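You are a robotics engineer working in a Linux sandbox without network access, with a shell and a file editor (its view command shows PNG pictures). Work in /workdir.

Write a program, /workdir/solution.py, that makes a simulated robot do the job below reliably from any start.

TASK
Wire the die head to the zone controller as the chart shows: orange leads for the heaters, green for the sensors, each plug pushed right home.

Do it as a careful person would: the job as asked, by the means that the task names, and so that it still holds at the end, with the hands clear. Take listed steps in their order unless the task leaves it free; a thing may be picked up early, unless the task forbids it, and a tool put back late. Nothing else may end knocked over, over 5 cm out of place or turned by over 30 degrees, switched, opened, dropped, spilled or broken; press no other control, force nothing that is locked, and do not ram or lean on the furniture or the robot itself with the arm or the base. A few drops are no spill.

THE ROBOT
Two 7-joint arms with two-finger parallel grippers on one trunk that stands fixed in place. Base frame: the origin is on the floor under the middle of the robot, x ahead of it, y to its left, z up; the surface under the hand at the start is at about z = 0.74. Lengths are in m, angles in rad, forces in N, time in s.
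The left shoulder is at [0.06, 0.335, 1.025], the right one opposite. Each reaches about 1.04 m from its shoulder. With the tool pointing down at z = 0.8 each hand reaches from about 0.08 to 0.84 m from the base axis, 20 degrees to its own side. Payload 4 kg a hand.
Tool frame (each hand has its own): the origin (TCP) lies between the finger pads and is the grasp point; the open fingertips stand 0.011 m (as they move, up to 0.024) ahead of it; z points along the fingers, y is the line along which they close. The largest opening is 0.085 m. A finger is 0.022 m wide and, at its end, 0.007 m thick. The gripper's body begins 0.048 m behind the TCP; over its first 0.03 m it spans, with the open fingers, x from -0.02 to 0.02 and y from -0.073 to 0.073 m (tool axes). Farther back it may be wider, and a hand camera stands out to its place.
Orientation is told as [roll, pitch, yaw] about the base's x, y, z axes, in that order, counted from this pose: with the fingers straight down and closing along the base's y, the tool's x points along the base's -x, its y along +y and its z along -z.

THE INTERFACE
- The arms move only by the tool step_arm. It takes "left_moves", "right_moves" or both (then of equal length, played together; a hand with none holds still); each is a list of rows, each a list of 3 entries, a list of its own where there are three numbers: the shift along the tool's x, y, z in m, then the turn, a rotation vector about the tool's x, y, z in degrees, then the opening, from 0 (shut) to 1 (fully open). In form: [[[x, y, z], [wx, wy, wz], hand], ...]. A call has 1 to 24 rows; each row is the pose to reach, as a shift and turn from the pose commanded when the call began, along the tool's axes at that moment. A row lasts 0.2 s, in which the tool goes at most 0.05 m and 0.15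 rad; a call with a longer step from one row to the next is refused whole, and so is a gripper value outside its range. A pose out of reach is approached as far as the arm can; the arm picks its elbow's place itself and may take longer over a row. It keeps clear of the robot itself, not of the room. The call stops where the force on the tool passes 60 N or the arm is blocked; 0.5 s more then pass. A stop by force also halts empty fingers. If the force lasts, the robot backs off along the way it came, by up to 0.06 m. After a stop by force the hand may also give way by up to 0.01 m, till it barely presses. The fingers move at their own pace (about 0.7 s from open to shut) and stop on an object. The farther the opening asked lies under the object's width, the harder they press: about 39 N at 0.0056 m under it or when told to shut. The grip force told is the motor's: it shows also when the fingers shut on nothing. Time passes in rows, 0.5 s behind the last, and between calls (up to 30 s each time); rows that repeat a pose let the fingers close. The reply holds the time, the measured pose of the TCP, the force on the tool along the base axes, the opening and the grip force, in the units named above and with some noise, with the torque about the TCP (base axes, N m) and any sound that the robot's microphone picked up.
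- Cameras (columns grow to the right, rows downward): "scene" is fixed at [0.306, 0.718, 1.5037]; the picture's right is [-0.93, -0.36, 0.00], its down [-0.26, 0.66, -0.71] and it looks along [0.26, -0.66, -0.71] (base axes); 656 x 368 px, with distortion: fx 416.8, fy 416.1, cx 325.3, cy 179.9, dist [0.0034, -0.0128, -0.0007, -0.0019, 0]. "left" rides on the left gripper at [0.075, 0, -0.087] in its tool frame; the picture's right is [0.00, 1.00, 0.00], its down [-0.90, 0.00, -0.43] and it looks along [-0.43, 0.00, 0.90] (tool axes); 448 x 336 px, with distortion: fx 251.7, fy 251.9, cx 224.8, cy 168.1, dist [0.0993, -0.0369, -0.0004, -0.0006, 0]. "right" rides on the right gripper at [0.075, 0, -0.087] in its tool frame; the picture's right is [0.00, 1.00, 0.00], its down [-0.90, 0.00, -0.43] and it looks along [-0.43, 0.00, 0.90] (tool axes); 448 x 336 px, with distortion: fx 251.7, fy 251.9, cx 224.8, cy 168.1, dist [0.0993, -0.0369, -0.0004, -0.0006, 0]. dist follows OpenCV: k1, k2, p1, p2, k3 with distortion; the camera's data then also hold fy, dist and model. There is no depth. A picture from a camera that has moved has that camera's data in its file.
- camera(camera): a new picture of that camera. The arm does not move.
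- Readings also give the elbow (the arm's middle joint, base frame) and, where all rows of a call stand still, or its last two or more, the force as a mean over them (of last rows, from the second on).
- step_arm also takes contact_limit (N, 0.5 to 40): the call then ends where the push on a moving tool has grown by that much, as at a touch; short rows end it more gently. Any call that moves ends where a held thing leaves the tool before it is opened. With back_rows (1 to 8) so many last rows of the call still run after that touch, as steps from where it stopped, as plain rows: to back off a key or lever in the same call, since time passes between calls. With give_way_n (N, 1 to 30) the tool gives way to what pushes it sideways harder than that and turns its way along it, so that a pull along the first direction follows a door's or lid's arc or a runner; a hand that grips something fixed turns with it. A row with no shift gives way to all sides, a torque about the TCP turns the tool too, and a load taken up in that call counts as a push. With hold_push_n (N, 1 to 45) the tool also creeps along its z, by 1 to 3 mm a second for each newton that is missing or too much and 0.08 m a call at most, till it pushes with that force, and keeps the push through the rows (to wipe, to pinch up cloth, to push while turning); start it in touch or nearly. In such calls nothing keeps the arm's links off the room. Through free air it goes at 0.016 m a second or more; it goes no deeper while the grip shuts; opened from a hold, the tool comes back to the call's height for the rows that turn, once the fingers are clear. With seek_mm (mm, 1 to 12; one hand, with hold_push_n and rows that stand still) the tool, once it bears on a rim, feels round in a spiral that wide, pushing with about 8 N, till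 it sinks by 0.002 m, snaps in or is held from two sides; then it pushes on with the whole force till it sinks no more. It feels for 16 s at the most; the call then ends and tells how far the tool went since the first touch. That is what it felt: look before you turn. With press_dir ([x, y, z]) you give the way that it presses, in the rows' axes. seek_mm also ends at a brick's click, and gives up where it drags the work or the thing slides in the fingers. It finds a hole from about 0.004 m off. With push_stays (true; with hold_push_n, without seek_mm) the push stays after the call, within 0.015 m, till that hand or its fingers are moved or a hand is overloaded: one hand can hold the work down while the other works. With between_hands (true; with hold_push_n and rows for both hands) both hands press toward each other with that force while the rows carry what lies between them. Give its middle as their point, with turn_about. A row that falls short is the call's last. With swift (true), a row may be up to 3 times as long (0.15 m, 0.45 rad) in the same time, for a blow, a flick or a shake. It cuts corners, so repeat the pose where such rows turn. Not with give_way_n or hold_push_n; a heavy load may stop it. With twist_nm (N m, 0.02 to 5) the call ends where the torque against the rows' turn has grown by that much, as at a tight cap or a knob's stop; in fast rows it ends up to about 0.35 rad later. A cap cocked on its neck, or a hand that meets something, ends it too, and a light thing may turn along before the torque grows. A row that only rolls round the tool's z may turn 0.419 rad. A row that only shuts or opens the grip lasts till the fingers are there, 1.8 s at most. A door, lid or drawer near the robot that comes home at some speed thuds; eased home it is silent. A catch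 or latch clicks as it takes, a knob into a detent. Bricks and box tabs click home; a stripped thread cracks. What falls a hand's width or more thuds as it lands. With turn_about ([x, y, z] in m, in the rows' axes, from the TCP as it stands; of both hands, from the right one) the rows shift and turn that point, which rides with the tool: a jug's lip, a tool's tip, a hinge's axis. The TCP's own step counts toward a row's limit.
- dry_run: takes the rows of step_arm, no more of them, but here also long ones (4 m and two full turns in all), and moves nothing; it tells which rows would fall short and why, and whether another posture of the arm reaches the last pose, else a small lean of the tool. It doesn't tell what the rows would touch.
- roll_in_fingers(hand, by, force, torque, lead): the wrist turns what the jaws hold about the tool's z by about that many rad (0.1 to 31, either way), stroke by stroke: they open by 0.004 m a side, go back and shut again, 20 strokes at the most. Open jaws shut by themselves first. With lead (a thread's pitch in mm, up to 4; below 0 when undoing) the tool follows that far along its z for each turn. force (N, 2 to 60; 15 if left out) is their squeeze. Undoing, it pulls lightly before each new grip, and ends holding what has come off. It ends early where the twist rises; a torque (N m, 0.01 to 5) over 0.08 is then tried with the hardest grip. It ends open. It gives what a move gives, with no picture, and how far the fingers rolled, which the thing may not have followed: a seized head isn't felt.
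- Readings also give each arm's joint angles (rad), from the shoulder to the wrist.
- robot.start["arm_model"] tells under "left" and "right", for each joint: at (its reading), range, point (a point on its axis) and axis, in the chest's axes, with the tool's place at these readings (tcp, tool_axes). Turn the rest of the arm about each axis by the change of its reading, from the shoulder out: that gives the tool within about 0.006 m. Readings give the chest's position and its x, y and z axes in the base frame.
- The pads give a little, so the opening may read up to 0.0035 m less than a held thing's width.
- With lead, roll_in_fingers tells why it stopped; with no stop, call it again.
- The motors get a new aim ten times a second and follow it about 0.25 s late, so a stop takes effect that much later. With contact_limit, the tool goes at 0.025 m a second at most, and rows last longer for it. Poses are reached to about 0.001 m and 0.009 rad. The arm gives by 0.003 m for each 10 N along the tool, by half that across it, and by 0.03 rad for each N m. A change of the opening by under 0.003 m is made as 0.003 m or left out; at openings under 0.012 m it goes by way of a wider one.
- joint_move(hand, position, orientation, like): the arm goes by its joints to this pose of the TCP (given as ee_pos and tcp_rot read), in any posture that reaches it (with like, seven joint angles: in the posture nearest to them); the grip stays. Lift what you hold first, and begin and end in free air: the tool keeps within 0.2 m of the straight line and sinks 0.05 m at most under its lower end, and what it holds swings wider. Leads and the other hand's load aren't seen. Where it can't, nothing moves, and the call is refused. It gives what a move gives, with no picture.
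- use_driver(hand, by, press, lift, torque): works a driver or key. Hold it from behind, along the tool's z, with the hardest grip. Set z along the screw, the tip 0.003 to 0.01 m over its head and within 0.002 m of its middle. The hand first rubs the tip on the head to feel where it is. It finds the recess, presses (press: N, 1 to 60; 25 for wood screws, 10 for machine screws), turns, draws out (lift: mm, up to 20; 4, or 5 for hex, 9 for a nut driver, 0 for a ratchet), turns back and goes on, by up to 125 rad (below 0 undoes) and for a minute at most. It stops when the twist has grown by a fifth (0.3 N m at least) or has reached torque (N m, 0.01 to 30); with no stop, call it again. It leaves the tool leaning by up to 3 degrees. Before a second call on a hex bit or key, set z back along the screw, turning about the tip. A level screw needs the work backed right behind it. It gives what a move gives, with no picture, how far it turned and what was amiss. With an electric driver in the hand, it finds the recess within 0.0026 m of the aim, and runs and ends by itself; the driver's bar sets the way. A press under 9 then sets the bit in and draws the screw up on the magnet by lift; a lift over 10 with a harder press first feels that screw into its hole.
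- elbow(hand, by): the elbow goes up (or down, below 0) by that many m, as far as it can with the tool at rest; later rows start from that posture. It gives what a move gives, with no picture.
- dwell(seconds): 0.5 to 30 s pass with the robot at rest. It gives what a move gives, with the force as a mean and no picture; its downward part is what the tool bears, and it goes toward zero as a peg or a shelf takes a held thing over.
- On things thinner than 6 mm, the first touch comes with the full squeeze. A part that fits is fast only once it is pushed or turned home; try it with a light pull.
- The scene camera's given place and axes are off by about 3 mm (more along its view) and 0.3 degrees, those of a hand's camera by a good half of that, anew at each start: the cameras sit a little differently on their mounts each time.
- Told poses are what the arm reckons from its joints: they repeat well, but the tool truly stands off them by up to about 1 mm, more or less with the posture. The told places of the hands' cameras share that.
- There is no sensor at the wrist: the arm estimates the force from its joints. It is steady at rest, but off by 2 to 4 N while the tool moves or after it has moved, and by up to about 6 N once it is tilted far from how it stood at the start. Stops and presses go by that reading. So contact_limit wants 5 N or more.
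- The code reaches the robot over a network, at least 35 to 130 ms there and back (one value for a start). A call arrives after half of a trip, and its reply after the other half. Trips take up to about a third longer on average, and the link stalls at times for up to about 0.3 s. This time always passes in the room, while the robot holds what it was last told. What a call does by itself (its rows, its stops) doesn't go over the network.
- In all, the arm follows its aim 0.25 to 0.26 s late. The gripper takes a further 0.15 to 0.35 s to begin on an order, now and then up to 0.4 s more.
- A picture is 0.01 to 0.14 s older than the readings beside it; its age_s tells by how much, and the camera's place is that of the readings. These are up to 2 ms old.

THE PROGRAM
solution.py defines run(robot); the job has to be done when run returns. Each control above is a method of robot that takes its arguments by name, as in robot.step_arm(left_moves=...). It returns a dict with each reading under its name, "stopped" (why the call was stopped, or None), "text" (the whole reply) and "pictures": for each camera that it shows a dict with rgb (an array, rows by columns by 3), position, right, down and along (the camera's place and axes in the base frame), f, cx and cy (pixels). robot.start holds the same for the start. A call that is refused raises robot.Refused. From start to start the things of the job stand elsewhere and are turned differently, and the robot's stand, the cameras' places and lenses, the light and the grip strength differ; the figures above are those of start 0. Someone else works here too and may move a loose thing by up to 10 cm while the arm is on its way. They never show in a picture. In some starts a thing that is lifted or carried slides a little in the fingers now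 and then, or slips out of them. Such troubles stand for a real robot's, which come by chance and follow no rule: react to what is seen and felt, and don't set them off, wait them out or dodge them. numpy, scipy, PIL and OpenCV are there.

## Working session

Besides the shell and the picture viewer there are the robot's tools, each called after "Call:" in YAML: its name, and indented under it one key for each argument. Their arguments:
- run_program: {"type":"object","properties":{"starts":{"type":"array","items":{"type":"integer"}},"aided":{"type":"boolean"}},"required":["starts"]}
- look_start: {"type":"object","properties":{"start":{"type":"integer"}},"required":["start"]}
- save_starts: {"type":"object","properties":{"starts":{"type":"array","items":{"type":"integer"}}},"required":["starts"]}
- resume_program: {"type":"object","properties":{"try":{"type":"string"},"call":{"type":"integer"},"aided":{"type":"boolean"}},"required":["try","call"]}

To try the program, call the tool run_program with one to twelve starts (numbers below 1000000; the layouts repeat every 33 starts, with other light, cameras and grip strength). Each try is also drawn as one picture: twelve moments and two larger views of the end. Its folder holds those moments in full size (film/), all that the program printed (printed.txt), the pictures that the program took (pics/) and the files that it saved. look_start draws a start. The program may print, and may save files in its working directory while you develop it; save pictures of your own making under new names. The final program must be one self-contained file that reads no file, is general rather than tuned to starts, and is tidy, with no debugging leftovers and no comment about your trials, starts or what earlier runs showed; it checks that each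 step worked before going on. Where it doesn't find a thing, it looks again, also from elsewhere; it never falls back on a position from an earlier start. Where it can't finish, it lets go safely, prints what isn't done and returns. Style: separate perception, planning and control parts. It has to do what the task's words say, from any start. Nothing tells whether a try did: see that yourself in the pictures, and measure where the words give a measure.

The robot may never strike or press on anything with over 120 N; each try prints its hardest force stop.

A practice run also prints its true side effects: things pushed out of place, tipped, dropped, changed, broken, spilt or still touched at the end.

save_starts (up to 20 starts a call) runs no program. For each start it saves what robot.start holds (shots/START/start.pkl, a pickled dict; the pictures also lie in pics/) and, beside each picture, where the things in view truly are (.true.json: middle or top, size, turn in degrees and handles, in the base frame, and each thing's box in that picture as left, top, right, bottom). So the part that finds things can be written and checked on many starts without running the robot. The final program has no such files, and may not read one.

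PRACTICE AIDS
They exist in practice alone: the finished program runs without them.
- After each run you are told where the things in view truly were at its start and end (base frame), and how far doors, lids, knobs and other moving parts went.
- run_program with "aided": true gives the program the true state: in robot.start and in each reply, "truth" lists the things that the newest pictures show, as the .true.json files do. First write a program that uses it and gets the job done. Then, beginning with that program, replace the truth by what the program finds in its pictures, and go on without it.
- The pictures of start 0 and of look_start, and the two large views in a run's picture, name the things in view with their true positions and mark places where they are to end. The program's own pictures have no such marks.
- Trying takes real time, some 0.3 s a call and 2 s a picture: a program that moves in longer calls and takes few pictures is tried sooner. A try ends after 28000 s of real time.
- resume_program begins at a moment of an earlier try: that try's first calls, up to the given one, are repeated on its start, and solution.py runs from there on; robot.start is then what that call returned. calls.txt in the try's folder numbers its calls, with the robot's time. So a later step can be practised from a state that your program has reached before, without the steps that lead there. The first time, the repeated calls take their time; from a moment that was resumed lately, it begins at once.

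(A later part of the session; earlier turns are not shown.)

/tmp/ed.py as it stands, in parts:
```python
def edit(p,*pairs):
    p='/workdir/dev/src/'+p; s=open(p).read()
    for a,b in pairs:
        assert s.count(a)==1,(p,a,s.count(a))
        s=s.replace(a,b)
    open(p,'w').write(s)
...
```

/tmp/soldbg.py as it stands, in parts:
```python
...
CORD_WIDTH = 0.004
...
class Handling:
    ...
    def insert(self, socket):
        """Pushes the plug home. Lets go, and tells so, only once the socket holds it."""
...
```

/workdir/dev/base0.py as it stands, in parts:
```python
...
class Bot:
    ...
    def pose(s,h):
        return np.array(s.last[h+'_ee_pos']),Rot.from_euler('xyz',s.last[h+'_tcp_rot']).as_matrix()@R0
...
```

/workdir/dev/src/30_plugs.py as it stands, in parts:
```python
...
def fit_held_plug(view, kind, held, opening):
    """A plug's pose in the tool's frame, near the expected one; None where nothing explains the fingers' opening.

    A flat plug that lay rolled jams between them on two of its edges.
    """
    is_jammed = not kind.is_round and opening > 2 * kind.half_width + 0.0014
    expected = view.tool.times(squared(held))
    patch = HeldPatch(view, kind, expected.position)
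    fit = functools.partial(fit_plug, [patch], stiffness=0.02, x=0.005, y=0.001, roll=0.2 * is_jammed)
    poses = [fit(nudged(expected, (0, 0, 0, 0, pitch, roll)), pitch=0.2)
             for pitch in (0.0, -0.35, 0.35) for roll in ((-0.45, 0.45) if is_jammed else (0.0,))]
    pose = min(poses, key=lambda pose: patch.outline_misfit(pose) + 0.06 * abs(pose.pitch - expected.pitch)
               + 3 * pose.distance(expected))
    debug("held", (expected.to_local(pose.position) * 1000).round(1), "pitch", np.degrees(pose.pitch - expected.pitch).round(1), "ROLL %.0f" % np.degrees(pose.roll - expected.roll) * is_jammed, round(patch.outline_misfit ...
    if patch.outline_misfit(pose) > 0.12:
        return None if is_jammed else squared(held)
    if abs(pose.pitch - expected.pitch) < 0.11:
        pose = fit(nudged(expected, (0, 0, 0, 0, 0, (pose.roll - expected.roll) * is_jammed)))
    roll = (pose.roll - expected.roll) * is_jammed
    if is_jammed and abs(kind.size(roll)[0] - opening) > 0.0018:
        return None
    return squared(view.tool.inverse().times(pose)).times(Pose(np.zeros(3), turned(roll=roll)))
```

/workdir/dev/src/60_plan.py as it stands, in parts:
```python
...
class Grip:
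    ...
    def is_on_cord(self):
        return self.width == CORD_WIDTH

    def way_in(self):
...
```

```bash
cd /workdir; cat dev/src/70_arms.py dev/src/75_handle.py
```

```text
# ----------------------------------------------------------------------------------------------------------------------
# Control: the arms
# ----------------------------------------------------------------------------------------------------------------------

class Arms:
    """Moves the hands along tool poses, keeps the latest readings, counts the snaps heard and takes pictures."""

    MOST_ROWS = 24
    TURN_PER_ROW = 0.13
    PLAIN_POSTURE = [-0.5, 0.4, -0.9, 1.6, 0.4, 1.3, 2.6]
    # With the wrist bent this way, the last joint has room to turn the tool far to either side.
    WORK_POSTURE = [-0.5, 0.4, -0.9, 1.6, 0.4 - np.pi, -1.3, 2.6 - np.pi]

    def __init__(self, robot):
        self.robot, self.reading = robot, robot.start
        self.asked_opening = dict.fromkeys(HANDS, FULL_OPENING)
        self.mount_errors = dict.fromkeys(HANDS, np.zeros(6))
        self.side_errors = {hand: [] for hand in HANDS}
        self.snaps = 0

    def tool(self, hand):
        axes = Rotation.from_euler("xyz", self.reading[hand + "_tcp_rot"]).as_matrix() @ TOOL_DOWN
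        return Pose(np.array(self.reading[hand + "_ee_pos"]), axes)

    def opening(self, hand):
        return self.reading[hand + "_width"]

    def force(self, hand):
        return np.array(self.reading[hand + "_force"])

    def look(self, hand):
        picture = self.robot.camera(camera=hand)["pictures"][hand]
        return View(picture, hand, self.tool(hand), self.opening(hand), self.mount_errors[hand])

    def rows(self, hand, path):
        start = self.tool(hand)
        return [[start.to_local(pose.position).tolist(),
                 Rotation.from_matrix(start.axes.T @ pose.axes).as_rotvec(degrees=True).tolist(),
                 self.asked_opening[hand] / FULL_OPENING] for pose in path]

    def step(self, paths, **options):
        """Plays one pose a row, for each hand that has a path. Tells whether nothing stopped the arms."""
        moves = {hand + "_moves": self.rows(hand, path) for hand, path in paths.items()}
        self.reading = self.robot.step_arm(**moves, **options)
        self.snaps += any(sound in str(self.reading.get("heard")) for sound in ("snap", "click"))
        if "out of reach" in self.reading["text"]: debug("  ~", [l[:5] + l[54:] for l in self.reading["text"].split("\n") if "out of reach" in l])  #DBG
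        return not self.reading["stopped"]

    def move(self, stops, pace=0.045, **options):
        """Takes each hand through its stops on straight lines, at `pace` a row. Tells whether they got there."""
        paths = {}
        for hand, poses in stops.items():
            paths[hand] = []
            for start, end in zip([self.tool(hand), *poses], poses):
                count = int(max(start.distance(end) / pace, start.angle(end) / self.TURN_PER_ROW)) + 1
                paths[hand] += [start.toward(end, row / count) for row in range(1, count + 1)]
        length = max(map(len, paths.values())) + 1
        paths = {hand: path + [path[-1]] * (length - len(path)) for hand, path in paths.items()}
        for first in range(0, length, self.MOST_ROWS):
            part = {hand: path[first:first + self.MOST_ROWS] for hand, path in paths.items()}
            if not self.step(part, **options) or not all(self.settles_at(hand, part[hand][-1]) for hand in part):
                return False
        return True

    def feel(self, hand, stops, limit=9.0, pace=0.005):
        """Moves slowly and stops at a touch. Tells whether the hand got through all its stops."""
        return all(self.move({hand: [stop]}, pace, contact_limit=limit)
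                   for stop in stops if self.tool(hand).distance(stop) > 0.001)

    def seek(self, hand, direction, spiral):
        """Presses lightly along a direction and feels round for a hole."""
        tool = self.tool(hand)
        self.step({hand: [tool] * 8}, hold_push_n=12.0, seek_mm=spiral, press_dir=(direction @ tool.axes).tolist())

    def push(self, hand, direction, axes, idle, farthest, forces):
        """Pushes along a direction with these forces in turn, wiggling in between, until something snaps; eases off.

        The arm yields under the load, so each step turns the tool back to `axes` and gives way to side forces.
        `idle` is the force that is read in free air.
        """
        start = aim = self.tool(hand)
        snaps, fingertips = self.snaps, np.array([0.0, 0.0, 0.02])
        for wanted in forces:
            for _ in range(10):
                tool, load = self.tool(hand), self.force(hand) - idle
                missing, is_far = wanted + load @ direction, (tool.position - start.position) @ direction > farthest
                debug("   push", ((tool.position - start.position) * 1000).round(1), load.round(0), round(tool.angle(Pose(tool.position, axes)), 3), self.opening(hand), self.snaps - snaps) if VERBOSE else None  #DBG
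                if missing < 2.0 or is_far:
                    break
                shift = min(0.0035, missing / 2500) * direction + (load - (load @ direction) * direction) / 4000
                goal = Pose(tool.to_base(fingertips) + shift - axes @ fingertips, axes)
                aim = aim.times(tool.inverse()).times(goal)
                if not self.step({hand: [goal]}):
                    return
            if self.snaps > snaps or is_far or wanted == forces[-1]:
                break
            debug("WIGGLE", wanted, ((tool.position - start.position) * 1000).round(1), load.round(0))  #DBG
            if not self.wiggle(hand, direction):
                return
        tool = self.tool(hand)
        debug("pushed", ((tool.position - start.position) * 1000).round(1), (self.force(hand) - idle).round(0), self.snaps - snaps)  #DBG
        self.move({hand: [tool.times(aim.inverse()).times(tool)]}, 0.005)
        debug("   eased", ((self.tool(hand).position - start.position) * 1000).round(1), (self.force(hand) - idle).round(0)) if VERBOSE else None  #DBG

    def wiggle(self, hand, direction):
        """Spirals a little round a level direction and comes back to the middle, which frees pins that jam."""
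        tool, across = self.tool(hand), np.cross(UP, direction)
        radii = np.r_[np.linspace(0.0005, 0.004, 21), 0.002, 0.0]
        return self.step({hand: [tool.shifted(radius * (np.cos(0.8 * row) * UP + np.sin(0.8 * row) * across))
                                 for row, radius in enumerate(radii)]})

    def is_at(self, hand, pose):
        return self.tool(hand).distance(pose) < 0.004 and self.tool(hand).angle(pose) < 0.02

    def settles_at(self, hand, pose):
        return self.is_at(hand, pose) or self.step({hand: [self.tool(hand)]}) and self.is_at(hand, pose)

    def can_reach(self, hand, stops):
        reply = self.robot.dry_run(**{hand + "_moves": self.rows(hand, stops)})
        if "fall short" in reply["text"]: debug("dry", reply["text"].replace("posture", "pose")[:150])  #DBG
        return "fall short" not in reply["text"]

    def set_opening(self, hand, opening):
        """Opens or shuts the fingers with the tool at rest, and waits until they stand still."""
        self.asked_opening[hand] = opening
        for _ in range(4):
            before = self.opening(hand)
            self.step({hand: [self.tool(hand)]})
            if abs(self.opening(hand) - before) < 0.0006 or abs(self.opening(hand) - opening) < 0.0015:
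                break

    def in_work_posture(self, hand):
        angles = self.reading[hand + "_joint angles"]
        return abs(angles[0]) < 1.7 and angles[4] < 0 and angles[5] < 0

    def take_work_posture(self, hand):
        """Changes the arm's posture in free air, in two goes where it finds no way in one."""
        for postures in ([self.WORK_POSTURE], [self.PLAIN_POSTURE, self.WORK_POSTURE]):
            for place in ([0.42, 0.3, 1.1], [0.38, 0.42, 1.06], [0.46, 0.2, 1.12], [0.5, 0.4, 1.15]):
                for posture in postures:
                    if self.in_work_posture(hand):
                        return
                    try:
                        self.reading = self.robot.joint_move(hand=hand, orientation=[0.0, 0.0, 0.0], like=posture,
                                                             position=[place[0], SIDE[hand] * place[1], place[2]])
                        debug("posture", hand, place, posture[5], self.reading[hand + "_joint angles"])  #DBG
                    except self.robot.Refused as refusal:
                        debug("refused", hand, place, posture[5], refusal, self.reading[hand + "_joint angles"])  #DBG
                        break


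# ----------------------------------------------------------------------------------------------------------------------
# Control: handling a plug
# ----------------------------------------------------------------------------------------------------------------------

class Handling:
    """One hand's work on one plug. `held` is the plug's pose in the tool's frame."""

    MOST_TUG = 8.0
    SPIRALS = (5, 10)
    FIRM_PUSH, HELD_PUSHES, HARD_PUSHES = (21.0,), (21.0, 23.0), (21.0, 27.0, 34.0)
    # How far short of home a plug may seem to be with its pins in the holes: after a push, and at the first touch.
    PINS_IN, PINS_PERHAPS_IN = 0.0085, 0.011
    CATCH_DEPTH = 0.005

    def __init__(self, arms, bench, hand, plug):
        self.arms, self.bench, self.hand, self.plug = arms, bench, hand, plug
        self.held = None

    @property
    def tool(self):
        return self.arms.tool(self.hand)

    def go(self, *stops, pace=0.045, **options):
        return self.arms.move({self.hand: list(stops)}, pace, **options)

    def tool_for(self, pose):
        return pose.times(self.held.inverse())

    def carry_out(self, move):
        """Makes the move. Tells whether it worked; either way the hand ends empty and clear of the table."""
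        if not self.aim(move) or not self.take(move):
            return False
        if self.carry(move):
            if not move.socket:
                self.plug.pose = carried(self.plug.pose, move.grip.tool, move.end)
                self.plug.times_shifted += 1
                self.put_down(move.end)
                return True
            if self.insert(move.socket):
                return True
        self.put_back(move.grip)
        return False

    def aim(self, move):
        """Looks at the plug or its cord from close by and sets the grip right. Tells whether it is worth trying."""
        plug, over = self.plug, move.grip.tool.backed(0.09)
        self.arms.asked_opening[self.hand] = move.grip.width + SPARE_OPENING
        if not self.go(over.shifted(0.06 * UP), over):
            return False
        view = self.arms.look(self.hand)
        if move.grip.is_on_cord:
            beside = cord_beside(view, plug.kind, move.grip.tool)
            debug("cord aim", beside)  #DBG
            move.grip.tool = move.grip.tool.shifted((beside or 0.0) * move.grip.tool.axes[:, 1])
            return beside is not None or bool(plug.failed_grips)
        note("aim", [plug.kind, plug.pose])  #DBG
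        self.bench.hide_fixtures(view)
        seen = sight_closely(view, plug.kind, plug.pose, self.bench.table_z)
        debug("aim", round(seen.misfit, 2), round(seen.pose.distance(plug.pose) * 1000, 1), round(np.degrees(seen.pose.angle(plug.pose))), "ROLLED %.0f" % np.degrees(seen.pose.roll) * int(is_rolled(seen.pose)), versus(plug.kind, seen.pose))  #DBG
        if seen.misfit > 0.45:
            return bool(plug.failed_grips)
        is_as_planned = seen.pose.distance(plug.pose) < 0.012 and abs(wrapped(seen.pose.yaw - plug.pose.yaw)) < 0.3
        move.grip.tool = corrected_pinch(move.grip, plug.pose, seen.pose)
        plug.pose = plug.close_pose = seen.pose
        return is_as_planned

    def take(self, move):
        """Slides in round the plug or its cord and shuts. Backs out again unless it is well held."""
        arms, hand, grip = self.arms, self.hand, move.grip
        above, near, entry, across, bottom = grip.way_in()
        if self.go(above, near) and arms.feel(hand, [entry, across]):
            arms.feel(hand, [bottom])
        debug("down", ((self.tool.position - bottom.position) * 1000).round(1))  #DBG
        if self.tool.distance(bottom) < 0.0045:
            arms.set_opening(hand, 0.0)
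            debug("shut", arms.opening(hand))  #DBG
            if self.note_hold() if move.socket else self.is_holding(grip):
                return True
            arms.set_opening(hand, grip.width + SPARE_OPENING)
        self.withdraw()
        return False

    def is_holding(self, grip):
        """Tells whether the hold will do for a shift. A plug that lies awkwardly may be held askew for that."""
        least, most = grip.width, grip.width + 0.002
        if not grip.is_on_cord and (self.plug.failed_grips or is_rolled(self.plug.pose)):
            least, most = min(least, 2 * self.plug.kind.half_height), most + 0.004
        return least - 0.0036 < self.arms.opening(self.hand) < most

    def note_hold(self):
        """Works out how the plug sits now that the fingers have centred it. Tells whether it is well held."""
        tool, pose = self.tool, self.plug.pose
        self.held = tool.inverse().times(pose)
        if not self.check_hold():
            return False
        if lowest_point(self.plug.kind, pose) < self.bench.table_z + 0.001:
            # The camera can't tell how far off the plug is, but the table under it can.
            sight = self.held.position - CAMERA_ON_TOOL
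            rise = self.bench.table_z - lowest_point(self.plug.kind, tool.times(self.held))
            debug("CORRECT", round(rise * 1000, 1)) if abs(rise) > 0.0005 else None  #DBG
            self.held = self.held.shifted(sight * rise / (tool.axes @ sight)[2])
        return True

    def check_hold(self):
        """Notes how far the plug has slid, tipped or rolled in the fingers. Tells whether it is still well held."""
        kind, opening = self.plug.kind, self.arms.opening(self.hand)
        if not kind.size(0.0)[0] - 0.0036 < opening < kind.size(0.5)[0] + 0.002:
            return False
        view = self.arms.look(self.hand)
        note("held", [self.plug.kind, self.held])  #DBG
        held = fit_held_plug(view, kind, self.held, opening)
        self.held = held or self.held
        return bool(held) and -0.014 < held.position[0] < 0.005

    def carry(self, move):
        """Follows the move's route slowly, and gives up where a cord that is caught tugs at the hand."""
        first, *stops = route(self.bench, move)
        self.go(first)
        idle = self.arms.force(self.hand)
        for stop in stops:
            for _ in range(3):
                if self.tool.distance(stop) < 0.002 or self.go(stop, pace=0.025, contact_limit=self.MOST_TUG):
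                    break
                debug("TUG", (self.arms.force(self.hand) - idle).round(1))  #DBG
                if np.linalg.norm(self.arms.force(self.hand) - idle) > 0.75 * self.MOST_TUG:
                    return False
            else:
                return False
        return True

    def aimed(self, socket):
        """The socket, set sideways by as much as the plugs that have gone home so far showed the camera to be off."""
        errors = self.arms.side_errors[self.hand] or sum(self.arms.side_errors.values(), []) or [0.0]
        return replace(socket, pose=socket.pose.shifted(np.median(errors) * socket.pose.axes[:, 1]))

    def offset(self, socket):
        """How far the held plug is short of home, to the left of it and above it."""
        return socket.plug_pose().to_local(self.tool.times(self.held).position) * (-1, 1, 1)

    def insert(self, socket):
        """Pushes the plug home. Lets go, and tells so, only once the socket holds it."""
        arms, aimed = self.arms, self.aimed(socket)
        for spiral in self.SPIRALS:
            if not self.check_hold() or not self.present(aimed):
                break
            snaps = arms.snaps
            if self.enter(aimed, spiral):
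                socket.plug, self.plug.socket, self.plug.pose = self.plug, socket, socket.plug_pose()
                short, beside, _ = self.offset(socket)
                debug("in", (self.offset(socket) * 1000).round(1), arms.snaps - snaps)  #DBG
                self.let_go(0.012 if abs(self.tool.roll) < 0.2 else 0.005)
                if arms.snaps > snaps:
                    arms.side_errors[self.hand].append(beside)
                else:
                    self.push_from_behind(socket, max(short, self.CATCH_DEPTH), max(self.tool.lean, LEANS[0]))
                self.withdraw()
                return True
            clear = self.tool.shifted(-0.025 * socket.pose.axes[:, 0])
            self.go(clear, clear.shifted(0.07 * UP), pace=0.01)
        self.go(lifted(self.bench, self.tool), pace=0.025)
        return False

    def enter(self, socket, spiral):
        """Touches the socket, feels round for its holes if need be, and pushes. Tells whether the pins are in."""
        arms, hand, inward = self.arms, self.hand, socket.pose.axes[:, 0]
        idle, snaps = arms.force(hand), arms.snaps

        def press(forces):
            arms.push(hand, inward, self.tool_for(socket.pose).axes, idle, self.offset(socket)[0] + 0.004, forces)

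        def is_in():
            short, *beside = self.offset(socket)
            return arms.snaps > snaps or -0.003 < short < self.PINS_IN and np.linalg.norm(beside) < 0.0045

        arms.feel(hand, [self.tool_for(socket.plug_pose())], limit=7.0, pace=0.002)
        debug("touch", (self.offset(socket) * 1000).round(1), (arms.force(hand) - idle).round(0))  #DBG
        if self.offset(socket)[0] < self.PINS_PERHAPS_IN:
            press(self.FIRM_PUSH)
        if not is_in():
            arms.seek(hand, inward, spiral)
            debug("SEEK", spiral, (self.offset(socket) * 1000).round(1), arms.snaps - snaps)  #DBG
            press(self.FIRM_PUSH)
        if arms.snaps == snaps and is_in():
            press(self.HELD_PUSHES)
        return (arms.snaps > snaps or self.check_hold()) and is_in()

    def present(self, socket):
        """Brings the pins to just in front of the holes, unless the hand has no room there with this hold."""
        start, end = (self.tool_for(socket.plug_pose(way_out)) for way_out in (0.018, 0.006))
        to_boxes, to_plugs = (gripper_gap(end, self.arms.opening(self.hand), points)
                              for points in (self.bench.box_points, self.bench.solids()))
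        debug("ROOM", to_boxes, to_plugs) if to_plugs < 0.002 else None  #DBG
        return (to_boxes > 0.001 and to_plugs > -0.003
                and self.go(self.tool_for(socket.plug_pose(0.022)).shifted(0.02 * UP), pace=0.025)
                and self.arms.feel(self.hand, [start], limit=12.0)
                and (self.tool.distance(start) < 0.0007 or self.go(start, pace=0.01)))

    def push_from_behind(self, socket, way_out, lean):
        """From just above, sets the fingertips behind a plug that stands out of its socket and pushes it home."""
        arms, hand, inward = self.arms, self.hand, socket.pose.axes[:, 0]
        behind = thumb_pose(self.aimed(socket), way_out + 0.004, lean)
        self.go(self.tool.backed(0.025), behind.backed(0.02), pace=0.02)
        arms.set_opening(hand, THUMB_OPENING)
        idle = arms.force(hand)
        arms.feel(hand, [behind])
        debug("THUMB", socket.name, round(way_out * 1000, 1), ((self.tool.position - behind.position) * 1000).round(1), arms.opening(hand))  #DBG
        if self.tool.distance(behind) < 0.004:
            is_easy = way_out < 0.6 * self.CATCH_DEPTH and not socket.extra_pushes
            arms.push(hand, inward, behind.axes, idle, way_out + 0.008, self.FIRM_PUSH if is_easy else self.HARD_PUSHES)
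            self.go(self.tool.shifted(-0.003 * inward))
        socket.extra_pushes += 1

    def push_again(self, socket, way_out, lean):
        """Comes down on a plug that is in its socket, but not right home, and pushes it in."""
        self.arms.asked_opening[self.hand] = THUMB_OPENING + 0.004
        behind = thumb_pose(socket, way_out + 0.004, lean)
        self.go(behind.backed(0.06).shifted(0.06 * UP), behind.backed(0.03))
        self.push_from_behind(socket, way_out, lean)
        self.withdraw()

    def put_back(self, grip):
        """Lays down what the fingers still hold. A hand that is still low goes back, to slacken what it has caught."""
        if self.arms.opening(self.hand) < 0.001:
            if not grip.is_on_cord:
                self.plug.pose = Pose(np.r_[self.tool.position[:2], self.plug.pose.position[2]], self.plug.pose.axes)
            self.withdraw()
        elif self.tool.position[2] < grip.tool.position[2] + 0.025:
            halfway = self.tool.toward(grip.tool, 0.5)
            self.put_down(halfway.shifted((grip.tool.position[2] - halfway.position[2]) * UP))
        else:
            spot = grip.tool.shifted(grip.entry * (1, 1, 0))
            is_far = np.linalg.norm((self.tool.position - spot.position)[:2]) > 0.07
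            self.go(*[lifted(self.bench, spot)] * int(is_far), spot.backed(0.02), pace=0.03)
            self.put_down(spot)

    def put_down(self, tool):
        self.arms.feel(self.hand, [tool.shifted(0.0005 * UP)])
        self.let_go()
        self.withdraw()

    def let_go(self, spare=0.012):
        self.arms.set_opening(self.hand, self.arms.opening(self.hand) + spare)

    def withdraw(self):
        """Draws the empty hand up. It rises toward the panels, as that slackens a cord that clings to the fingers."""
        bench, inward = self.bench, self.bench.middle.axes[:, 0]
        self.go(self.tool.backed(0.03), pace=0.025)
        for _ in range(3):
            tool, opening = self.tool, self.arms.opening(self.hand)
            room = next((way for way in (0.04, 0.02, 0.0)
                         if gripper_gap(tool.shifted(way * inward), opening, bench.box_points) > 0.015), -0.02)
            over = tool.shifted(room * inward + (bench.table_z + 0.125 - tool.position[2]) * UP)
            if self.go(over, over.shifted(0.07 * UP - 0.05 * inward), pace=0.025, contact_limit=6.0):
                return
            debug("CLING", self.arms.force(self.hand), self.tool.position)  #DBG
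```

```bash
cd /workdir; cat dev/src/80_job.py; cat dev/lib.py; cat /tmp/cn.py /tmp/cmp.py /tmp/res.py
```

```text
# ----------------------------------------------------------------------------------------------------------------------
# The job
# ----------------------------------------------------------------------------------------------------------------------

class Job:
    MOST_MOVES, MOST_IDLE_LOOKS, MOST_EXTRA_PUSHES = 60, 3, 4
    # How far from home a plug may seem to be, by the number of extra pushes that it has had.
    HOME_TOLERANCES = (0.0012, 0.0012, 0.0015, 0.002, 0.002)
    MOST_MOVES = 36  #DBG
    # Tool poses as (x, y, z, yaw, lean), angles in degrees: in the base frame for the first look, else in a panel's.
    FIRST_LOOKS = [(0.48, 0.18, 0.95, 0, 28), (0.4, 0.22, 1.05, 0, 20), (0.4, 0.35, 1.0, -15, 25),
                   (0.55, 0.2, 1.05, 0, 25)]
    PANEL_LOOKS = [(-0.12, 0.0, 0.11, 0, 42), (-0.09, 0.05, 0.07, -28, 20), (-0.09, -0.05, 0.07, 28, 20),
                   (-0.05, 0.0, 0.1, 0, 8)]
    LABEL_LOOKS = [(-0.14, 0.0, 0.12, 0, 45), (-0.11, 0.0, 0.09, 0, 45)]
    CHART_LOOKS = [(-0.04, 0.0, 0.35, 0, 52), (-0.01, 0.03, 0.33, 0, 55), (-0.08, -0.04, 0.32, 0, 58)]
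    # Places of the left camera as (x, y, z, lean) from the middle of the panels. The last of the usual ones is also
    # where a hand waits.
    USUAL_STATIONS = [(-0.27, 0.14, 0.33, 2), (-0.15, 0.27, 0.29, -12), (-0.27, 0.42, 0.33, 12)]
    EXTRA_STATIONS = [(-0.16, 0.48, 0.25, 12), (-0.17, 0.14, 0.22, 5), (-0.27, 0.3, 0.26, -20), USUAL_STATIONS[-1]]

    def __init__(self, robot):
        self.arms = Arms(robot)
        self.bench = None

    def run(self):
        self.get_bearings()
        idle_looks = 0
        for _ in range(self.MOST_MOVES):
            self.survey(thorough=idle_looks > 0)
            if idle_looks < self.MOST_IDLE_LOOKS and not all(socket.plug for socket in self.bench.sockets):
                idle_looks = 0 if self.make_a_move() else idle_looks + 1
            elif self.inspect():
                return
        raise Trouble("too many tries have failed")

    def look_from(self, stops):
        self.arms.asked_opening = dict.fromkeys(HANDS, FULL_OPENING)
        self.arms.move(stops)
        return [self.arms.look(hand) for hand in stops]

    def look_at(self, panels, x, y, z, yaw, lean):
        pose = Pose(np.array([x, y, z]), tool_axes(np.radians(yaw), np.radians(lean)))
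        return self.look_from({hand: [panel.pose.times(pose)] for hand, panel in zip(HANDS, panels)})

    def get_bearings(self):
        panels, label_views = self.locate_panels()
        self.bench = Bench(panels, self.consult_chart(panels, label_views))
        note("calib", [self.arms.mount_errors, [p.pose for p in panels]])  #DBG
        self.arms.move({hand: [Pose(np.array([0.38, SIDE[hand] * 0.42, 1.06]), TOOL_DOWN)] for hand in HANDS})

    def locate_panels(self):
        """The two panels, and a view of the labels on each. Also sets the hand cameras' mounting right."""
        for x, y, z, yaw, lean in self.FIRST_LOOKS:
            views = self.look_from({hand: [Pose(np.array([x, side * y, z]),
                                                tool_axes(side * np.radians(yaw), np.radians(lean)))]
                                    for hand, side in SIDE.items()})
            panels = find_panels(views)
            if panels:
                close_views = [view for place in self.PANEL_LOOKS for view in self.look_at(panels, *place)]
                mount_errors = calibrate(views + close_views, panels)
                if mount_errors:
                    self.arms.mount_errors = mount_errors
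                    return panels, close_views[:2]
        raise Trouble("the sockets of the controller and the die head were not found")

    def consult_chart(self, panels, label_views):
        for chart_place, label_place in zip(self.CHART_LOOKS, [None, *self.LABEL_LOOKS]):
            if label_place:
                label_views = self.look_at(panels, *label_place)
            self.arms.move({"right": [Pose(np.array([0.38, -0.42, 1.06]), TOOL_DOWN)]})
            chart = read_chart(*self.look_at(panels[:1], *chart_place), label_views, panels)
            if chart:
                return chart
        raise Trouble("the chart could not be read")

    def survey(self, thorough):
        """Brings the bench up to date, looking from more places where a plug is missed."""
        bench, views = self.bench, []
        for hand in HANDS:
            self.arms.take_work_posture(hand)
        for stations in (self.USUAL_STATIONS, self.EXTRA_STATIONS):
            new = [view for stops in survey_stations(bench, stations) for view in self.look_from(stops)]
            if not views:
                bench.check_sockets(new)
            for view in new:
                bench.hide_fixtures(view)
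            views += new
            if bench.track_plugs(views) and not thorough:
                break
        bench.track_cords(views)
        bench.pair_plugs()
        note("survey", [len(views), [[p.kind, p.pose, bench.sockets.index(p.socket) if p.socket else None, p.cord, p.is_seen, bench.plugs.index(p.partner) if p.partner else None] for p in bench.plugs], [bench.cords[k].astype(np.float32) for k in KINDS]])  #DBG
        if len(views) > 6: debug("EXTRA survey", len(bench.plugs), [bench.plugs.index(p) for p in bench.loose_plugs() if not p.is_seen])  #DBG

    def make_a_move(self):
        """Tries the best of the planned moves that the arm can reach. Tells whether there was one."""
        for move in plan_moves(self.bench)[:30]:
            grip = move.grip
            stops = [grip.tool.backed(0.09).shifted(0.06 * UP), grip.way_in()[2], grip.tool,
                     *route(self.bench, move), move.end]
            debug("== plug", self.bench.plugs.index(move.plug), move.plug.kind.name, self.bench.middle.to_local(move.plug.pose.position)[:2].round(3), round(np.degrees(move.plug.pose.yaw)), "->", self.bench.sockets.index(move.socket) if move.socket else self.bench.middle.to_local(move.end.position)[:2].round(3), move.hand, "lean", round(np.degrees(move.grip.tool.lean)), "entry", (turned(-move.grip.tool.yaw - np.pi) @ move.grip.entry * 1000).round()[:2] + 0, "CORD" * move.grip.is_on_cord + "PIN" * int(0.005 < move.grip.width < 0.016 and not is_on_edge(move.plug.pose)), "risk %.2f cost %.2f" % (move.grip.risk, move.cost))  #DBG
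            if self.arms.can_reach(move.hand, stops):
                note("move", [self.bench.plugs.index(move.plug), move.hand, move.grip.tool, move.grip.entry, move.end])  #DBG
                if not Handling(self.arms, self.bench, move.hand, move.plug).carry_out(move):
                    debug("FAILED")  #DBG
                    move.plug.failed_grips.append(grip)
                self.arms.move({move.hand: survey_stations(self.bench, self.USUAL_STATIONS)[0][move.hand]})
                return True
        return False

    def inspect(self):
        """Looks down on all plugs and pushes in those that may not be right home. Tells whether none was left."""
        bench = self.bench
        above = camera_at([-0.09, 0.0, 0.2], np.radians(15))
        views = self.look_from({hand: [panel.pose.times(above)] for hand, panel in zip(HANDS, bench.panels)})
        note("inspect", None)  #DBG
        self.wait()
        none_left = True
        for view, sockets in zip(views, (bench.sockets[:SOCKET_COUNT], bench.sockets[SOCKET_COUNT:])):
            for socket, (way_out, beside) in zip(sockets, seated_offsets(view, sockets)):
                if np.isnan(way_out):
                    socket.is_checked = socket.extra_pushes > 0
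                else:
                    socket.is_checked = max(way_out, abs(beside)) < self.HOME_TOLERANCES[socket.extra_pushes]
                if socket.extra_pushes == 0 and bench.sockets.index(socket) in TEST_PUSH: socket.is_checked = False  #DBG
                if socket.plug and not socket.is_checked and socket.extra_pushes < self.MOST_EXTRA_PUSHES:
                    none_left = False
                    hand, lean = easiest_push(socket)
                    Handling(self.arms, bench, hand, socket.plug).push_again(socket, np.fmax(way_out, 0.0), lean)
                    self.wait()
        return none_left

    def wait(self):
        self.arms.move(survey_stations(self.bench, self.USUAL_STATIONS)[-1])

    def let_go_safely(self):
        """Lays down whatever a hand still holds, and clears the hands away."""
        for hand in HANDS if self.bench else ():
            handling = Handling(self.arms, self.bench, hand, None)
            if self.arms.asked_opening[hand] == 0.0:
                over = lifted(self.bench, handling.tool)
                handling.go(over, pace=0.025, contact_limit=Handling.MOST_TUG)
                handling.put_down(over.shifted(-0.085 * UP))
            elif handling.tool.position[2] < self.bench.table_z + 0.15:
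                handling.withdraw()

    def undone(self):
        """What is left of the job, in words."""
        if not self.bench:
            return ["no lead is plugged in"]
        return [f"the plug in {socket.name} is not known to be right home" if socket.plug else f"{socket.name} is empty"
                for socket in self.bench.sockets if not (socket.plug and socket.is_checked)]


def run(robot):
    robot = Spy(robot)  #DBG
    job = Job(robot)
    try:
        job.run()
    except (Trouble, robot.Refused) as trouble:
        print("Stopped:", trouble)
        job.let_go_safely()
    except Exception:  #DBG
        debug(traceback.format_exc()); print(traceback.format_exc()[-300:])  #DBG
    dump()  #DBG
    print("fails", sum(len(p.failed_grips) for p in job.bench.plugs), "shifts", sum(p.times_shifted for p in job.bench.plugs), "extra pushes", sum(s.extra_pushes for s in job.bench.sockets))  #DBG
    undone = job.undone()
    if len(undone) > 2: undone = [u for u in undone if "empty" in u]  #DBG
    print("Not done: " + "; ".join(undone) if undone else "All plugs are home.")
import sys; sys.path.insert(0,'/workdir/dev')
import build
open('/tmp/soldbg.py','w').write(build.source())
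sys.path.insert(0,'/tmp')
from soldbg import *
from sheet import sheet
import pickle
def tool_of(st,c): return Pose(np.array(st[c+'_ee_pos']),Rotation.from_euler('xyz',st[c+'_tcp_rot']).as_matrix()@TOOL_DOWN)
def mkview(pic,c,st,m=np.zeros(6)): return View(pic,c,tool_of(st,c),st[c+'_width'],m)
def load5(s):
    L=pickle.load(open(f'/workdir/runs/005_start{s}/log.pkl','rb'))
    return [mkview(r['pictures'][c],c,r['state']) for c,r in L],L
def tplugs(truth):
    out=[]
    for t in truth:
        if t['name'].endswith('plug'):
            k=HEATER if 'orange' in t['name'] else SENSOR
            out.append((k,np.array(t['centre']),np.radians(t['yaw']+90),t))
    return out
def draw_plug(im,v,g,z,off=(0,0)):
    for part,col in zip([plug_body(g.kind),np.array([[-0.0138,0,0],[-0.0243,0,0]])],[(255,255,0),(0,255,255),(255,0,255)]):
        h=cv2.convexHull((((v.project(g.pose.to_base(part))-off+0.5)*z-0.5)*8).astype(np.int32))
        cv2.polylines(im,[h],True,col,1,cv2.LINE_AA,3)
def crop_plug(v,g,z=None,size=220,chan=None):
    c=v.project(g.pose.position); r=int(0.04/g.pixel_size); z=size/(2*r)
    off=np.round(c).astype(int)-r
    src=v.rgb if chan is None else np.dstack([chan*255]*3)
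    src=cv2.copyMakeBorder(src.astype(np.float32),400,400,400,400,cv2.BORDER_CONSTANT)
    im=np.clip(cv2.resize(src[off[1]+400:off[1]+400+2*r,off[0]+400:off[0]+400+2*r],(size,size),interpolation=cv2.INTER_LINEAR),0,255).astype(np.uint8)
    draw_plug(im,v,g,z,off)
    cv2.putText(im,'%.2f %.0f'%(g.misfit,np.degrees(wrapped(g.pose.yaw))),(3,14),0,0.5,(255,60,60),1)
    return im
from PIL import Image
def unplain(x):
    if isinstance(x,tuple) and x and isinstance(x[0],str) and x[0]=='pose': return Pose(x[1],x[2])
    if isinstance(x,str) and x in('heater','sensor'): return HEATER if x=='heater' else SENSOR
    if isinstance(x,(list,tuple)): return [unplain(y) for y in x]
    if isinstance(x,dict): return {k:unplain(y) for k,y in x.items()}
    return x
class Run:
    def __init__(s,name):
        s.dir='/workdir/runs/'+name; d=pickle.load(open(s.dir+'/log.pkl','rb'))
        s.log=d['log']; s.notes=[(n,t,unplain(pickle.loads(b))) for n,t,b in d['notes']]
        s.state={}; st=None; s.reply={}
        for n,name,kw,e in s.log:
            if 'left_ee_pos' in e: st=e
            s.state[n]=st; s.reply[n]=e
        c=s.tagged('calib'); s.mounts=c[0][1][0] if c else dict.fromkeys(HANDS,np.zeros(6))
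        s.panels=[Panel(p) for p in c[0][1][1]] if c else None
        s.cams=[n for n,name,kw,e in s.log if name=='camera']
    def tagged(s,tag): return [(n,d) for n,t,d in s.notes if t==tag]
    def rgb(s,n):
        import glob
        fs=sorted((f for f in glob.glob(s.dir+'/pics/*.png') if not f.split('/')[-1].startswith('000_')),key=lambda f:int(f.split('/')[-1].split('_')[0]))
        assert len(fs)==len(s.cams)
        return np.array(Image.open(fs[s.cams.index(n)]).convert('RGB'))
    def view(s,n):
        (c,p),=s.reply[n]['pictures'].items()
        return mkview(dict(p,rgb=s.rgb(n)),c,s.state[n],s.mounts[c])
    def truth(s,n): return s.reply[n]['truth']
def mosaic(views,mid,step=0.0015,z=0.745,x0=-0.38,x1=0.1,yw=0.56):
    g=plane_grid(np.r_[mid[:2],z],-heading(np.pi/2),-heading(0),np.arange(-yw,yw,step),np.arange(-x1,-x0,step))
    best=np.full(g.shape[:2],9.);out=np.zeros(g.shape,np.uint8)
    for v in views:
        d=np.linalg.norm(g-v.pose.position,axis=-1)+9*(~v.sees(g))
        im=np.dstack([v.sample(v.rgb[...,k],g) for k in range(3)])
        out[d<best]=im[d<best]; best=np.minimum(best,d)
    return out
def bench_at(R,n):
    n,d=min(R.tagged('survey'),key=lambda s:abs(s[0]-n))
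    b=Bench(R.panels,[(0,1),(1,0),(2,2)])
    for kind,pose,sock,cord,seen,partner in d[1]:
        p=Plug(kind,pose,cord=cord,is_seen=seen); b.plugs.append(p)
        if sock is not None: p.socket=b.sockets[sock]; p.socket.plug=p
    for p,e in zip(b.plugs,d[1]): p.partner=b.plugs[e[5]] if e[5] is not None else None
    b.cords=dict(zip(KINDS,d[2])); return b
def show_move(b,m):
    p=m.plug; g=m.grip
    return '%d%s%+.2f>%s%s%d%s%s(%.1f/%.1f)'%(b.plugs.index(p),p.kind.name[0],b.across(p.pose),b.sockets.index(m.socket) if m.socket else 'CORD'*g.is_on_cord+'PIN'*int(0.005<g.width<0.016 and not is_on_edge(p.pose))+str(b.middle.to_local(m.end.position)[:2].round(2)),m.hand[0],round(np.degrees(g.tool.lean)),'R'*int(abs(wrapped(g.tool.yaw+np.pi-p.pose.yaw))>2),(lambda e:'e%d,%d'%tuple(e) if e.any() else '')((turned(-g.tool.yaw-np.pi)@g.entry*1000).round()[:2]),g.risk,m.cost)
def rebench(R,n):
    n,d=min(R.tagged('survey'),key=lambda s:abs(s[0]-n))
    b=bench_at(R,n); V=[R.view(c) for c in [c for c in R.cams if c<=n][-d[0]:]]
    for v in V: b.hide_fixtures(v)
    b.track_cords(V); return b,V
import sys; sys.path.insert(0,'/workdir/dev')
from lib import *
import soldbg; soldbg.DBG['file']='off'
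for a in sys.argv[1:]:
    if '_' in a: R=Run(a); continue
    n,*sh=a.split(':'); b=bench_at(R,int(n))
    for k in sh: b.plugs[int(k)].times_shifted=1
    C=sorted(next_connections(b),key=lambda c:c[2])
    print(a,'conn',[(b.plugs.index(p),b.sockets.index(s),round(float(c),1)) for p,s,c in C[:6]], 'trouble',{b.plugs.index(p):round(float(t),1) for p in b.loose_plugs() if not p.partner.socket and (t:=lasting_trouble(b,p))>0},'on',[(b.plugs.index(p),b.plugs.index(q)) for p in b.loose_plugs() for q in b.loose_plugs() if q not in(p,p.partner) and is_laid_on(p,[q])])
    seen=[]; 
    for m in plan_moves(b):
        if (m.plug,bool(m.socket)) not in seen and len(seen)<4: seen.append((m.plug,bool(m.socket))); print('    ',show_move(b,m),end='')
    print()
# cmp.py RUN... : where the present planner differs from what the run did
import sys; sys.path.insert(0,'/workdir/dev')
from lib import *
import soldbg; soldbg.DBG['file']='off'
for a in sys.argv[1:]:
    R=Run(a); M=R.tagged('move'); shifted={}; txt=open(R.dir+'/dbg.txt').read()
    firstfail=min([int(l.split('#')[1].split(']')[0]) for l in txt.split('\n') if 'FAILED' in l]+[9999])
    for n,_ in R.tagged('survey'):
        did=[m for m in M if n<=m[0]<=n+6]
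        if not did or n>firstfail+100: continue
        i,hand,tool,entry,end=did[0][1]; b=bench_at(R,n)
        for k,c in shifted.items(): b.plugs[k].times_shifted=c
        P=plan_moves(b); m=P[0]; was_conn=end.position[2]>0.78
        if b.plugs.index(m.plug)!=i or bool(m.socket)!=was_conn or m.end.distance(end)>0.06:
            print(a[4:],n,'was',i,b.middle.to_local(end.position)[:2].round(2),'now',show_move(b,m),flush=True)
        if not was_conn: shifted[i]=shifted.get(i,0)+1
# res.py RUN n moves : builds a solution.py that goes on from the survey at call n of that run
import sys,subprocess,base64,pickle
sys.path.insert(0,'/workdir/dev')
subprocess.run('cd /workdir; python3 dev/build.py',shell=True)
from lib import *
R=Run(sys.argv[1]); n,d=min(R.tagged('survey'),key=lambda s:abs(s[0]-int(sys.argv[2])))
import soldbg
tol=lambda x:[tol(y) for y in x] if isinstance(x,(list,tuple)) else x
state=dict(mounts={h:m.tolist() for h,m in R.mounts.items()},panels=[(p.pose.position.tolist(),p.pose.axes.tolist()) for p in R.panels],plugs=[(k.name,p.position.tolist(),p.axes.tolist(),s,q) for k,p,s,c,seen,q in d[1]])
s=open('/workdir/solution.py').read()
s=s.replace('def run(robot):','''STATE = %r
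def restore(self):
    self.arms.mount_errors = {h: np.array(m) for h, m in STATE["mounts"].items()}
    panels = [Panel(Pose(np.array(p), np.array(a))) for p, a in STATE["panels"]]
    b = self.bench = Bench(panels, [(0, 1), (1, 0), (2, 2)])
    note("calib", [self.arms.mount_errors, [p.pose for p in panels]])
    b.plugs = [Plug(HEATER if k == "heater" else SENSOR, Pose(np.array(p), np.array(a))) for k, p, a, s, q in STATE["plugs"]]
    for plug, (k, p, a, s, q) in zip(b.plugs, STATE["plugs"]):
        plug.partner = b.plugs[q] if q is not None else None
        if s is not None: plug.socket = b.sockets[s]; plug.socket.plug = plug
Job.get_bearings = restore
Job.MOST_MOVES = %s


def run(robot):'''%(state,sys.argv[3]))
open('/workdir/solution.py','w').write(s); print('resume at',n)
```

```bash
cd /workdir; python3 - <<'E'
import sys; sys.path.insert(0,'/tmp')
from ed import *
edit('60_plan.py',("        return self.width == CORD_WIDTH\n","        return bool(self.width == CORD_WIDTH)\n"))
edit('30_plugs.py',('"ROLL %.0f" % np.degrees(pose.roll - expected.roll) * is_jammed','"ROLL %.0f" % np.degrees(pose.roll - expected.roll) * int(is_jammed)'))
E
grep -n '" \* \|\* int(' dev/src/*.py | grep DBG | cut -c1-60; python3 dev/build.py; time python3 /tmp/cn.py 021_start110 84 163; cat /tmp/e.sh /tmp/d.sh
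```

```text
dev/src/30_plugs.py:285:    debug("held", (expected.to_local
dev/src/50_bench.py:116:                    if loose[row].po
dev/src/75_handle.py:59:        debug("aim", round(seen.misf
dev/src/80_job.py:102:            debug("== plug", self.benc
2087 lines
84 conn [(0, 6, 0.0), (1, 2, 0.5), (0, 2, 0.5), (2, 6, 0.5), (5, 2, 1.7), (11, 3, 2.1)] trouble {5: 3.0, 6: 3.0, 8: 3.0} on []
     0h+0.23>6l12(0.0/0.5)     1h+0.11>2l12(0.0/1.0)
163 conn [(2, 8, -0.6), (1, 0, 0.1), (11, 3, 2.0), (5, 4, 2.8), (7, 7, 3.2), (7, 9, 3.9)] trouble {2: 0.6, 5: 3.0, 6: 3.0, 8: 3.0} on []
     7s-0.11>[-0.26 -0.15]l12(0.0/2.0)     2h+0.02>8r12e-30,-25(0.3/0.5)     1h+0.11>0l12(0.0/0.6)     11s-0.05>3l12(0.0/2.5)
#!/bin/bash
# only the unusual
/tmp/d.sh $1 | grep -v " held\|shut 0.0[12][0-9]*$\| aim 0.[01]\|pushed.* 1$\|touch \[ [0-9]\.\| in \[.* 1$" | sed -e 's/heater/H/;s/sensor/S/;s/== plug //;s/ lean / /;s/entry \[0. 0.\] //;s/risk 0.00 //'
#!/bin/bash
# condensed log
grep -v "  push \|  eased\|posture\|pair\|chart\|calib\|changed by as much\|refused" /workdir/runs/$1/dbg.txt | sed -e 's/; the commanded pose is now the measured one//' -e 's/stopped in row [0-9]* ([a-z]* hand): //' -e 's/it sank and bears again, or is held from two sides/sank/' -e 's/np.float[0-9]*//g' -e 's/truth-est//' -e 's/ \+/ /g' -e 's/^\[[0-9]* \(#[0-9]*\)\]/\1/' -e 's/\(\.[0-9][0-9]\)[0-9][0-9]\([] ]\)/\1\2/g' | grep -v "down\|sank\|snap$" | cut -c1-170
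real	0m8.331s
user	0m8.453s
sys	0m0.048s
```

```bash
cd /workdir; grep -n "== plug\|FAILED" runs/021_start110/dbg.txt | cut -c1-150 | head -60
```

```text
12:[61 #30] == plug 11 sensor [-0.072 -0.022] 11 -> [-0.258 -0.06 ] left lean 12 entry [0. 0.]  risk 0.00 cost 1.50
16:[112 #57] == plug 8 sensor [-0.105  0.172] 20 -> [-0.188  0.21 ] right lean 12 entry [0. 0.]  risk 0.00 cost 2.12
21:[159 #84] == plug 0 heater [-0.057  0.233] -8 -> 6 left lean 12 entry [0. 0.]  risk 0.00 cost 0.49
32:[219 #124] == plug 3 heater [-0.042  0.318] 27 -> 2 left lean 12 entry [0. 0.]  risk 0.00 cost -7.01
43:[270 #163] == plug 7 sensor [-0.055 -0.106] 12 -> [-0.258 -0.15 ] left lean 12 entry [0. 0.]  risk 0.00 cost 2.02
48:[323 #190] == plug 1 heater [-0.125  0.109] 9 -> 0 left lean 12 entry [0. 0.]  risk 0.00 cost 0.51
60:[392 #227] == plug 2 heater [-0.113  0.021] 10 -> [-0.304  0.006] right lean 3 entry [  0. -45.] CORD risk 0.32 cost -4.99
65:[437 #253] == plug 2 heater [-0.263 -0.009] -19 -> 8 right lean 12 entry [0. 0.]  risk 0.00 cost -6.86
77:[499 #295] == plug 11 sensor [-0.244 -0.045] 32 -> 3 left lean 12 entry [0. 0.]  risk 0.00 cost 0.50
90:[577 #333] == plug 7 sensor [-0.244 -0.158] -71 -> 7 left lean 12 entry [0. 0.]  risk 1.00 cost -3.65
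102:[653 #373] == plug 4 heater [-0.097 -0.231] 27 -> 10 right lean 12 entry [0. 0.]  risk 0.00 cost 0.64
113:[706 #413] == plug 5 heater [-0.134 -0.15 ] 16 -> 4 left lean 12 entry [0. 0.]  risk 0.00 cost -6.98
124:[765 #452] == plug 10 sensor [-0.037 -0.353] -53 -> [-0.084 -0.3  ] right lean 0 entry [0. 0.] PIN risk 0.30 cost 2.20
130:[818 #479] == plug 10 sensor [-0.09  -0.338] -54 -> [-0.114 -0.244] right lean 22 entry [-30.   0.] CORD risk 0.15 cost 3.19
134:[847 #486] FAILED
135:[857 #496] == plug 6 sensor [-0.136  0.251] 38 -> [-0.319  0.216] left lean 3 entry [0. 0.] CORD risk 0.00 cost 3.38
140:[907 #520] == plug 6 sensor [-0.282  0.242] 41 -> 1 right lean 33 entry [0. 0.]  risk 0.00 cost 0.97
152:[994 #561] == plug 8 sensor [-0.121  0.196] 88 -> 9 right lean 12 entry [0. 0.]  risk 2.00 cost -0.34
163:[1046 #583] FAILED
165:[1055 #593] == plug 8 sensor [-0.128  0.157] 92 -> 9 right lean 12 entry [0. 0.]  risk 1.21 cost -3.00
169:[1079 #604] FAILED
170:[1089 #614] == plug 8 sensor [-0.129  0.153] 95 -> [-0.157  0.022] left lean 22 entry [ 0. 25.] CORD risk 0.24 cost -1.17
174:[1116 #625] FAILED
175:[1125 #635] == plug 8 sensor [-0.129  0.153] 95 -> [-0.206  0.234] left lean 0 entry [-30. -25.] PIN risk 0.60 cost -1.55
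179:[1152 #647] FAILED
181:[1161 #657] == plug 8 sensor [-0.117  0.148] 95 -> [-0.212  0.189] left lean 33 entry [-60. -25.]  risk 1.07 cost 0.53
186:[1220 #686] == plug 8 sensor [-0.195  0.153] 124 -> [-0.25  0.  ] right lean 12 entry [0. 0.]  risk 0.00 cost -3.60
191:[1272 #713] == plug 8 sensor [-0.236 -0.015] 168 -> [-0.247  0.141] right lean 33 entry [  0. -25.]  risk 0.94 cost 0.33
195:[1295 #720] FAILED
196:[1303 #730] == plug 8 sensor [-0.234 -0.016] 172 -> [-0.204  0.122] left lean 12 entry [-15.   0.] PIN risk 0.38 cost -1.75
200:[1329 #742] FAILED
201:[1336 #752] == plug 8 sensor [-0.234 -0.009] 173 -> [-0.247  0.141] right lean 33 entry [ 0. 25.]  risk 0.56 cost 0.83
205:[1361 #759] FAILED
206:[1368 #769] == plug 10 sensor [-0.086 -0.343] -64 -> [-0.13  -0.216] right lean 3 entry [0. 0.] CORD risk 0.00 cost 2.77
210:[1411 #793] == plug 8 sensor [-0.233 -0.007] 174 -> [-0.247  0.141] right lean 33 entry [ 0. 25.]  risk 0.60 cost 2.41
214:[1444 #805] FAILED
216:[1452 #815] == plug 10 sensor [-0.103 -0.275] -65 -> [-0.189 -0.18 ] right lean 0 entry [0. 0.] PIN risk 0.30 cost 3.98
221:[1508 #843] == plug 9 sensor [-0.104 -0.377] -59 -> 11 right lean 12 entry [0. 0.]  risk 0.00 cost 0.64
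233:[1565 #882] == plug 10 sensor [-0.176 -0.223] 3 -> [-0.224 -0.36 ] right lean 0 entry [0. 0.] PIN risk 1.30 cost -0.65
237:[1589 #893] FAILED
238:[1596 #903] == plug 10 sensor [-0.173 -0.223] 7 -> 5 left lean 12 entry [0. 0.]  risk 2.00 cost -0.06
242:[1621 #914] FAILED
243:[1629 #924] == plug 10 sensor [-0.168 -0.226] 10 -> [-0.224 -0.36 ] right lean 0 entry [0. 0.] PIN risk 1.21 cost 0.72
247:[1653 #935] FAILED
248:[1661 #945] == plug 10 sensor [-0.168 -0.22 ] 9 -> [-0.224 -0.36 ] right lean 0 entry [0. 0.] PIN risk 0.77 cost 1.35
252:[1684 #956] FAILED
253:[1692 #966] == plug 8 sensor [-0.233  0.   ] 173 -> [-0.247  0.141] right lean 33 entry [ 0. 25.]  risk 0.23 cost 1.84
257:[1720 #978] FAILED
259:[1727 #988] == plug 8 sensor [-0.232  0.007] 169 -> [-0.241  0.174] left lean 0 entry [-15.   0.] PIN risk 1.60 cost 1.94
263:[1752 #1000] FAILED
264:[1760 #1010] == plug 10 sensor [-0.167 -0.214] 9 -> 5 left lean 12 entry [0. 0.]  risk 2.00 cost 2.62
268:[1788 #1022] FAILED
```

```bash
cd /workdir; cat /tmp/mos.py; python3 /tmp/mos.py 021_start110 30,84,163,496
```

```text
import sys; sys.path.insert(0,'/workdir/dev')
from lib import *
R=Run(sys.argv[1]); mid=R.panels[0].pose.toward(R.panels[1].pose,.5).position
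S=R.tagged('survey'); want=list(map(int,sys.argv[2].split(','))) if len(sys.argv)>2 else [n for n,d in S]
step=float(sys.argv[3]) if len(sys.argv)>3 else 0.0018
ims=[]; yw=0.54; x1=0.1
def px(p): p=np.atleast_2d(p); return np.c_[(yw-(p[:,1]-mid[1]))/step,(x1-(p[:,0]-mid[0]))/step]
for w in want:
    n,d=min(S,key=lambda s:abs(s[0]-w))
    cams=[c for c in R.cams if c<=n][-d[0]:]
    im=mosaic([R.view(c) for c in cams[:6]],mid,step,x0=-0.35,x1=x1,yw=yw)
    ov=np.full_like(im,40)
    for k,pts in enumerate(d[2]):
        o=np.argsort(pts[:,2]); q=px(pts[o]).astype(int); ok=(q[:,0]>=0)&(q[:,0]<im.shape[1]-1)&(q[:,1]>=0)&(q[:,1]<im.shape[0]-1)
        col=cv2.applyColorMap((np.clip((pts[o,2]-0.74)/0.08,0,1)*225+30).astype(np.uint8)[:,None],cv2.COLORMAP_TURBO)[:,0,::-1] if len(pts) else np.zeros((0,3))
        for dx in(0,1):
            for dy in (0,1): ov[q[ok,1]+dy,q[ok,0]+dx]=col[ok]
    for i,(kind,pose,sock,cord,seen,partner) in enumerate(d[1]):
        h=cv2.convexHull(px(pose.to_base(np.r_[plug_body(kind),[[0.026,0,0]]])).astype(np.int32))
        cv2.polylines(ov,[h],True,(255,0,0) if not seen and sock is None else (255,150,0) if kind is HEATER else (0,255,0),1)
        cv2.putText(ov,str(i),tuple(px(pose.position)[0].astype(int)+(6,-6)),0,.4,(255,255,255))
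        if sock is None and cord is not None: cv2.polylines(ov,[px(cord).astype(np.int32)],False,(255,255,255),1)
    cv2.putText(im,str(n),(3,14),0,.5,(255,255,0)); ims.append(np.hstack([im,ov]))
Image.fromarray(np.vstack(ims)).save('/workdir/v/a.png')
```

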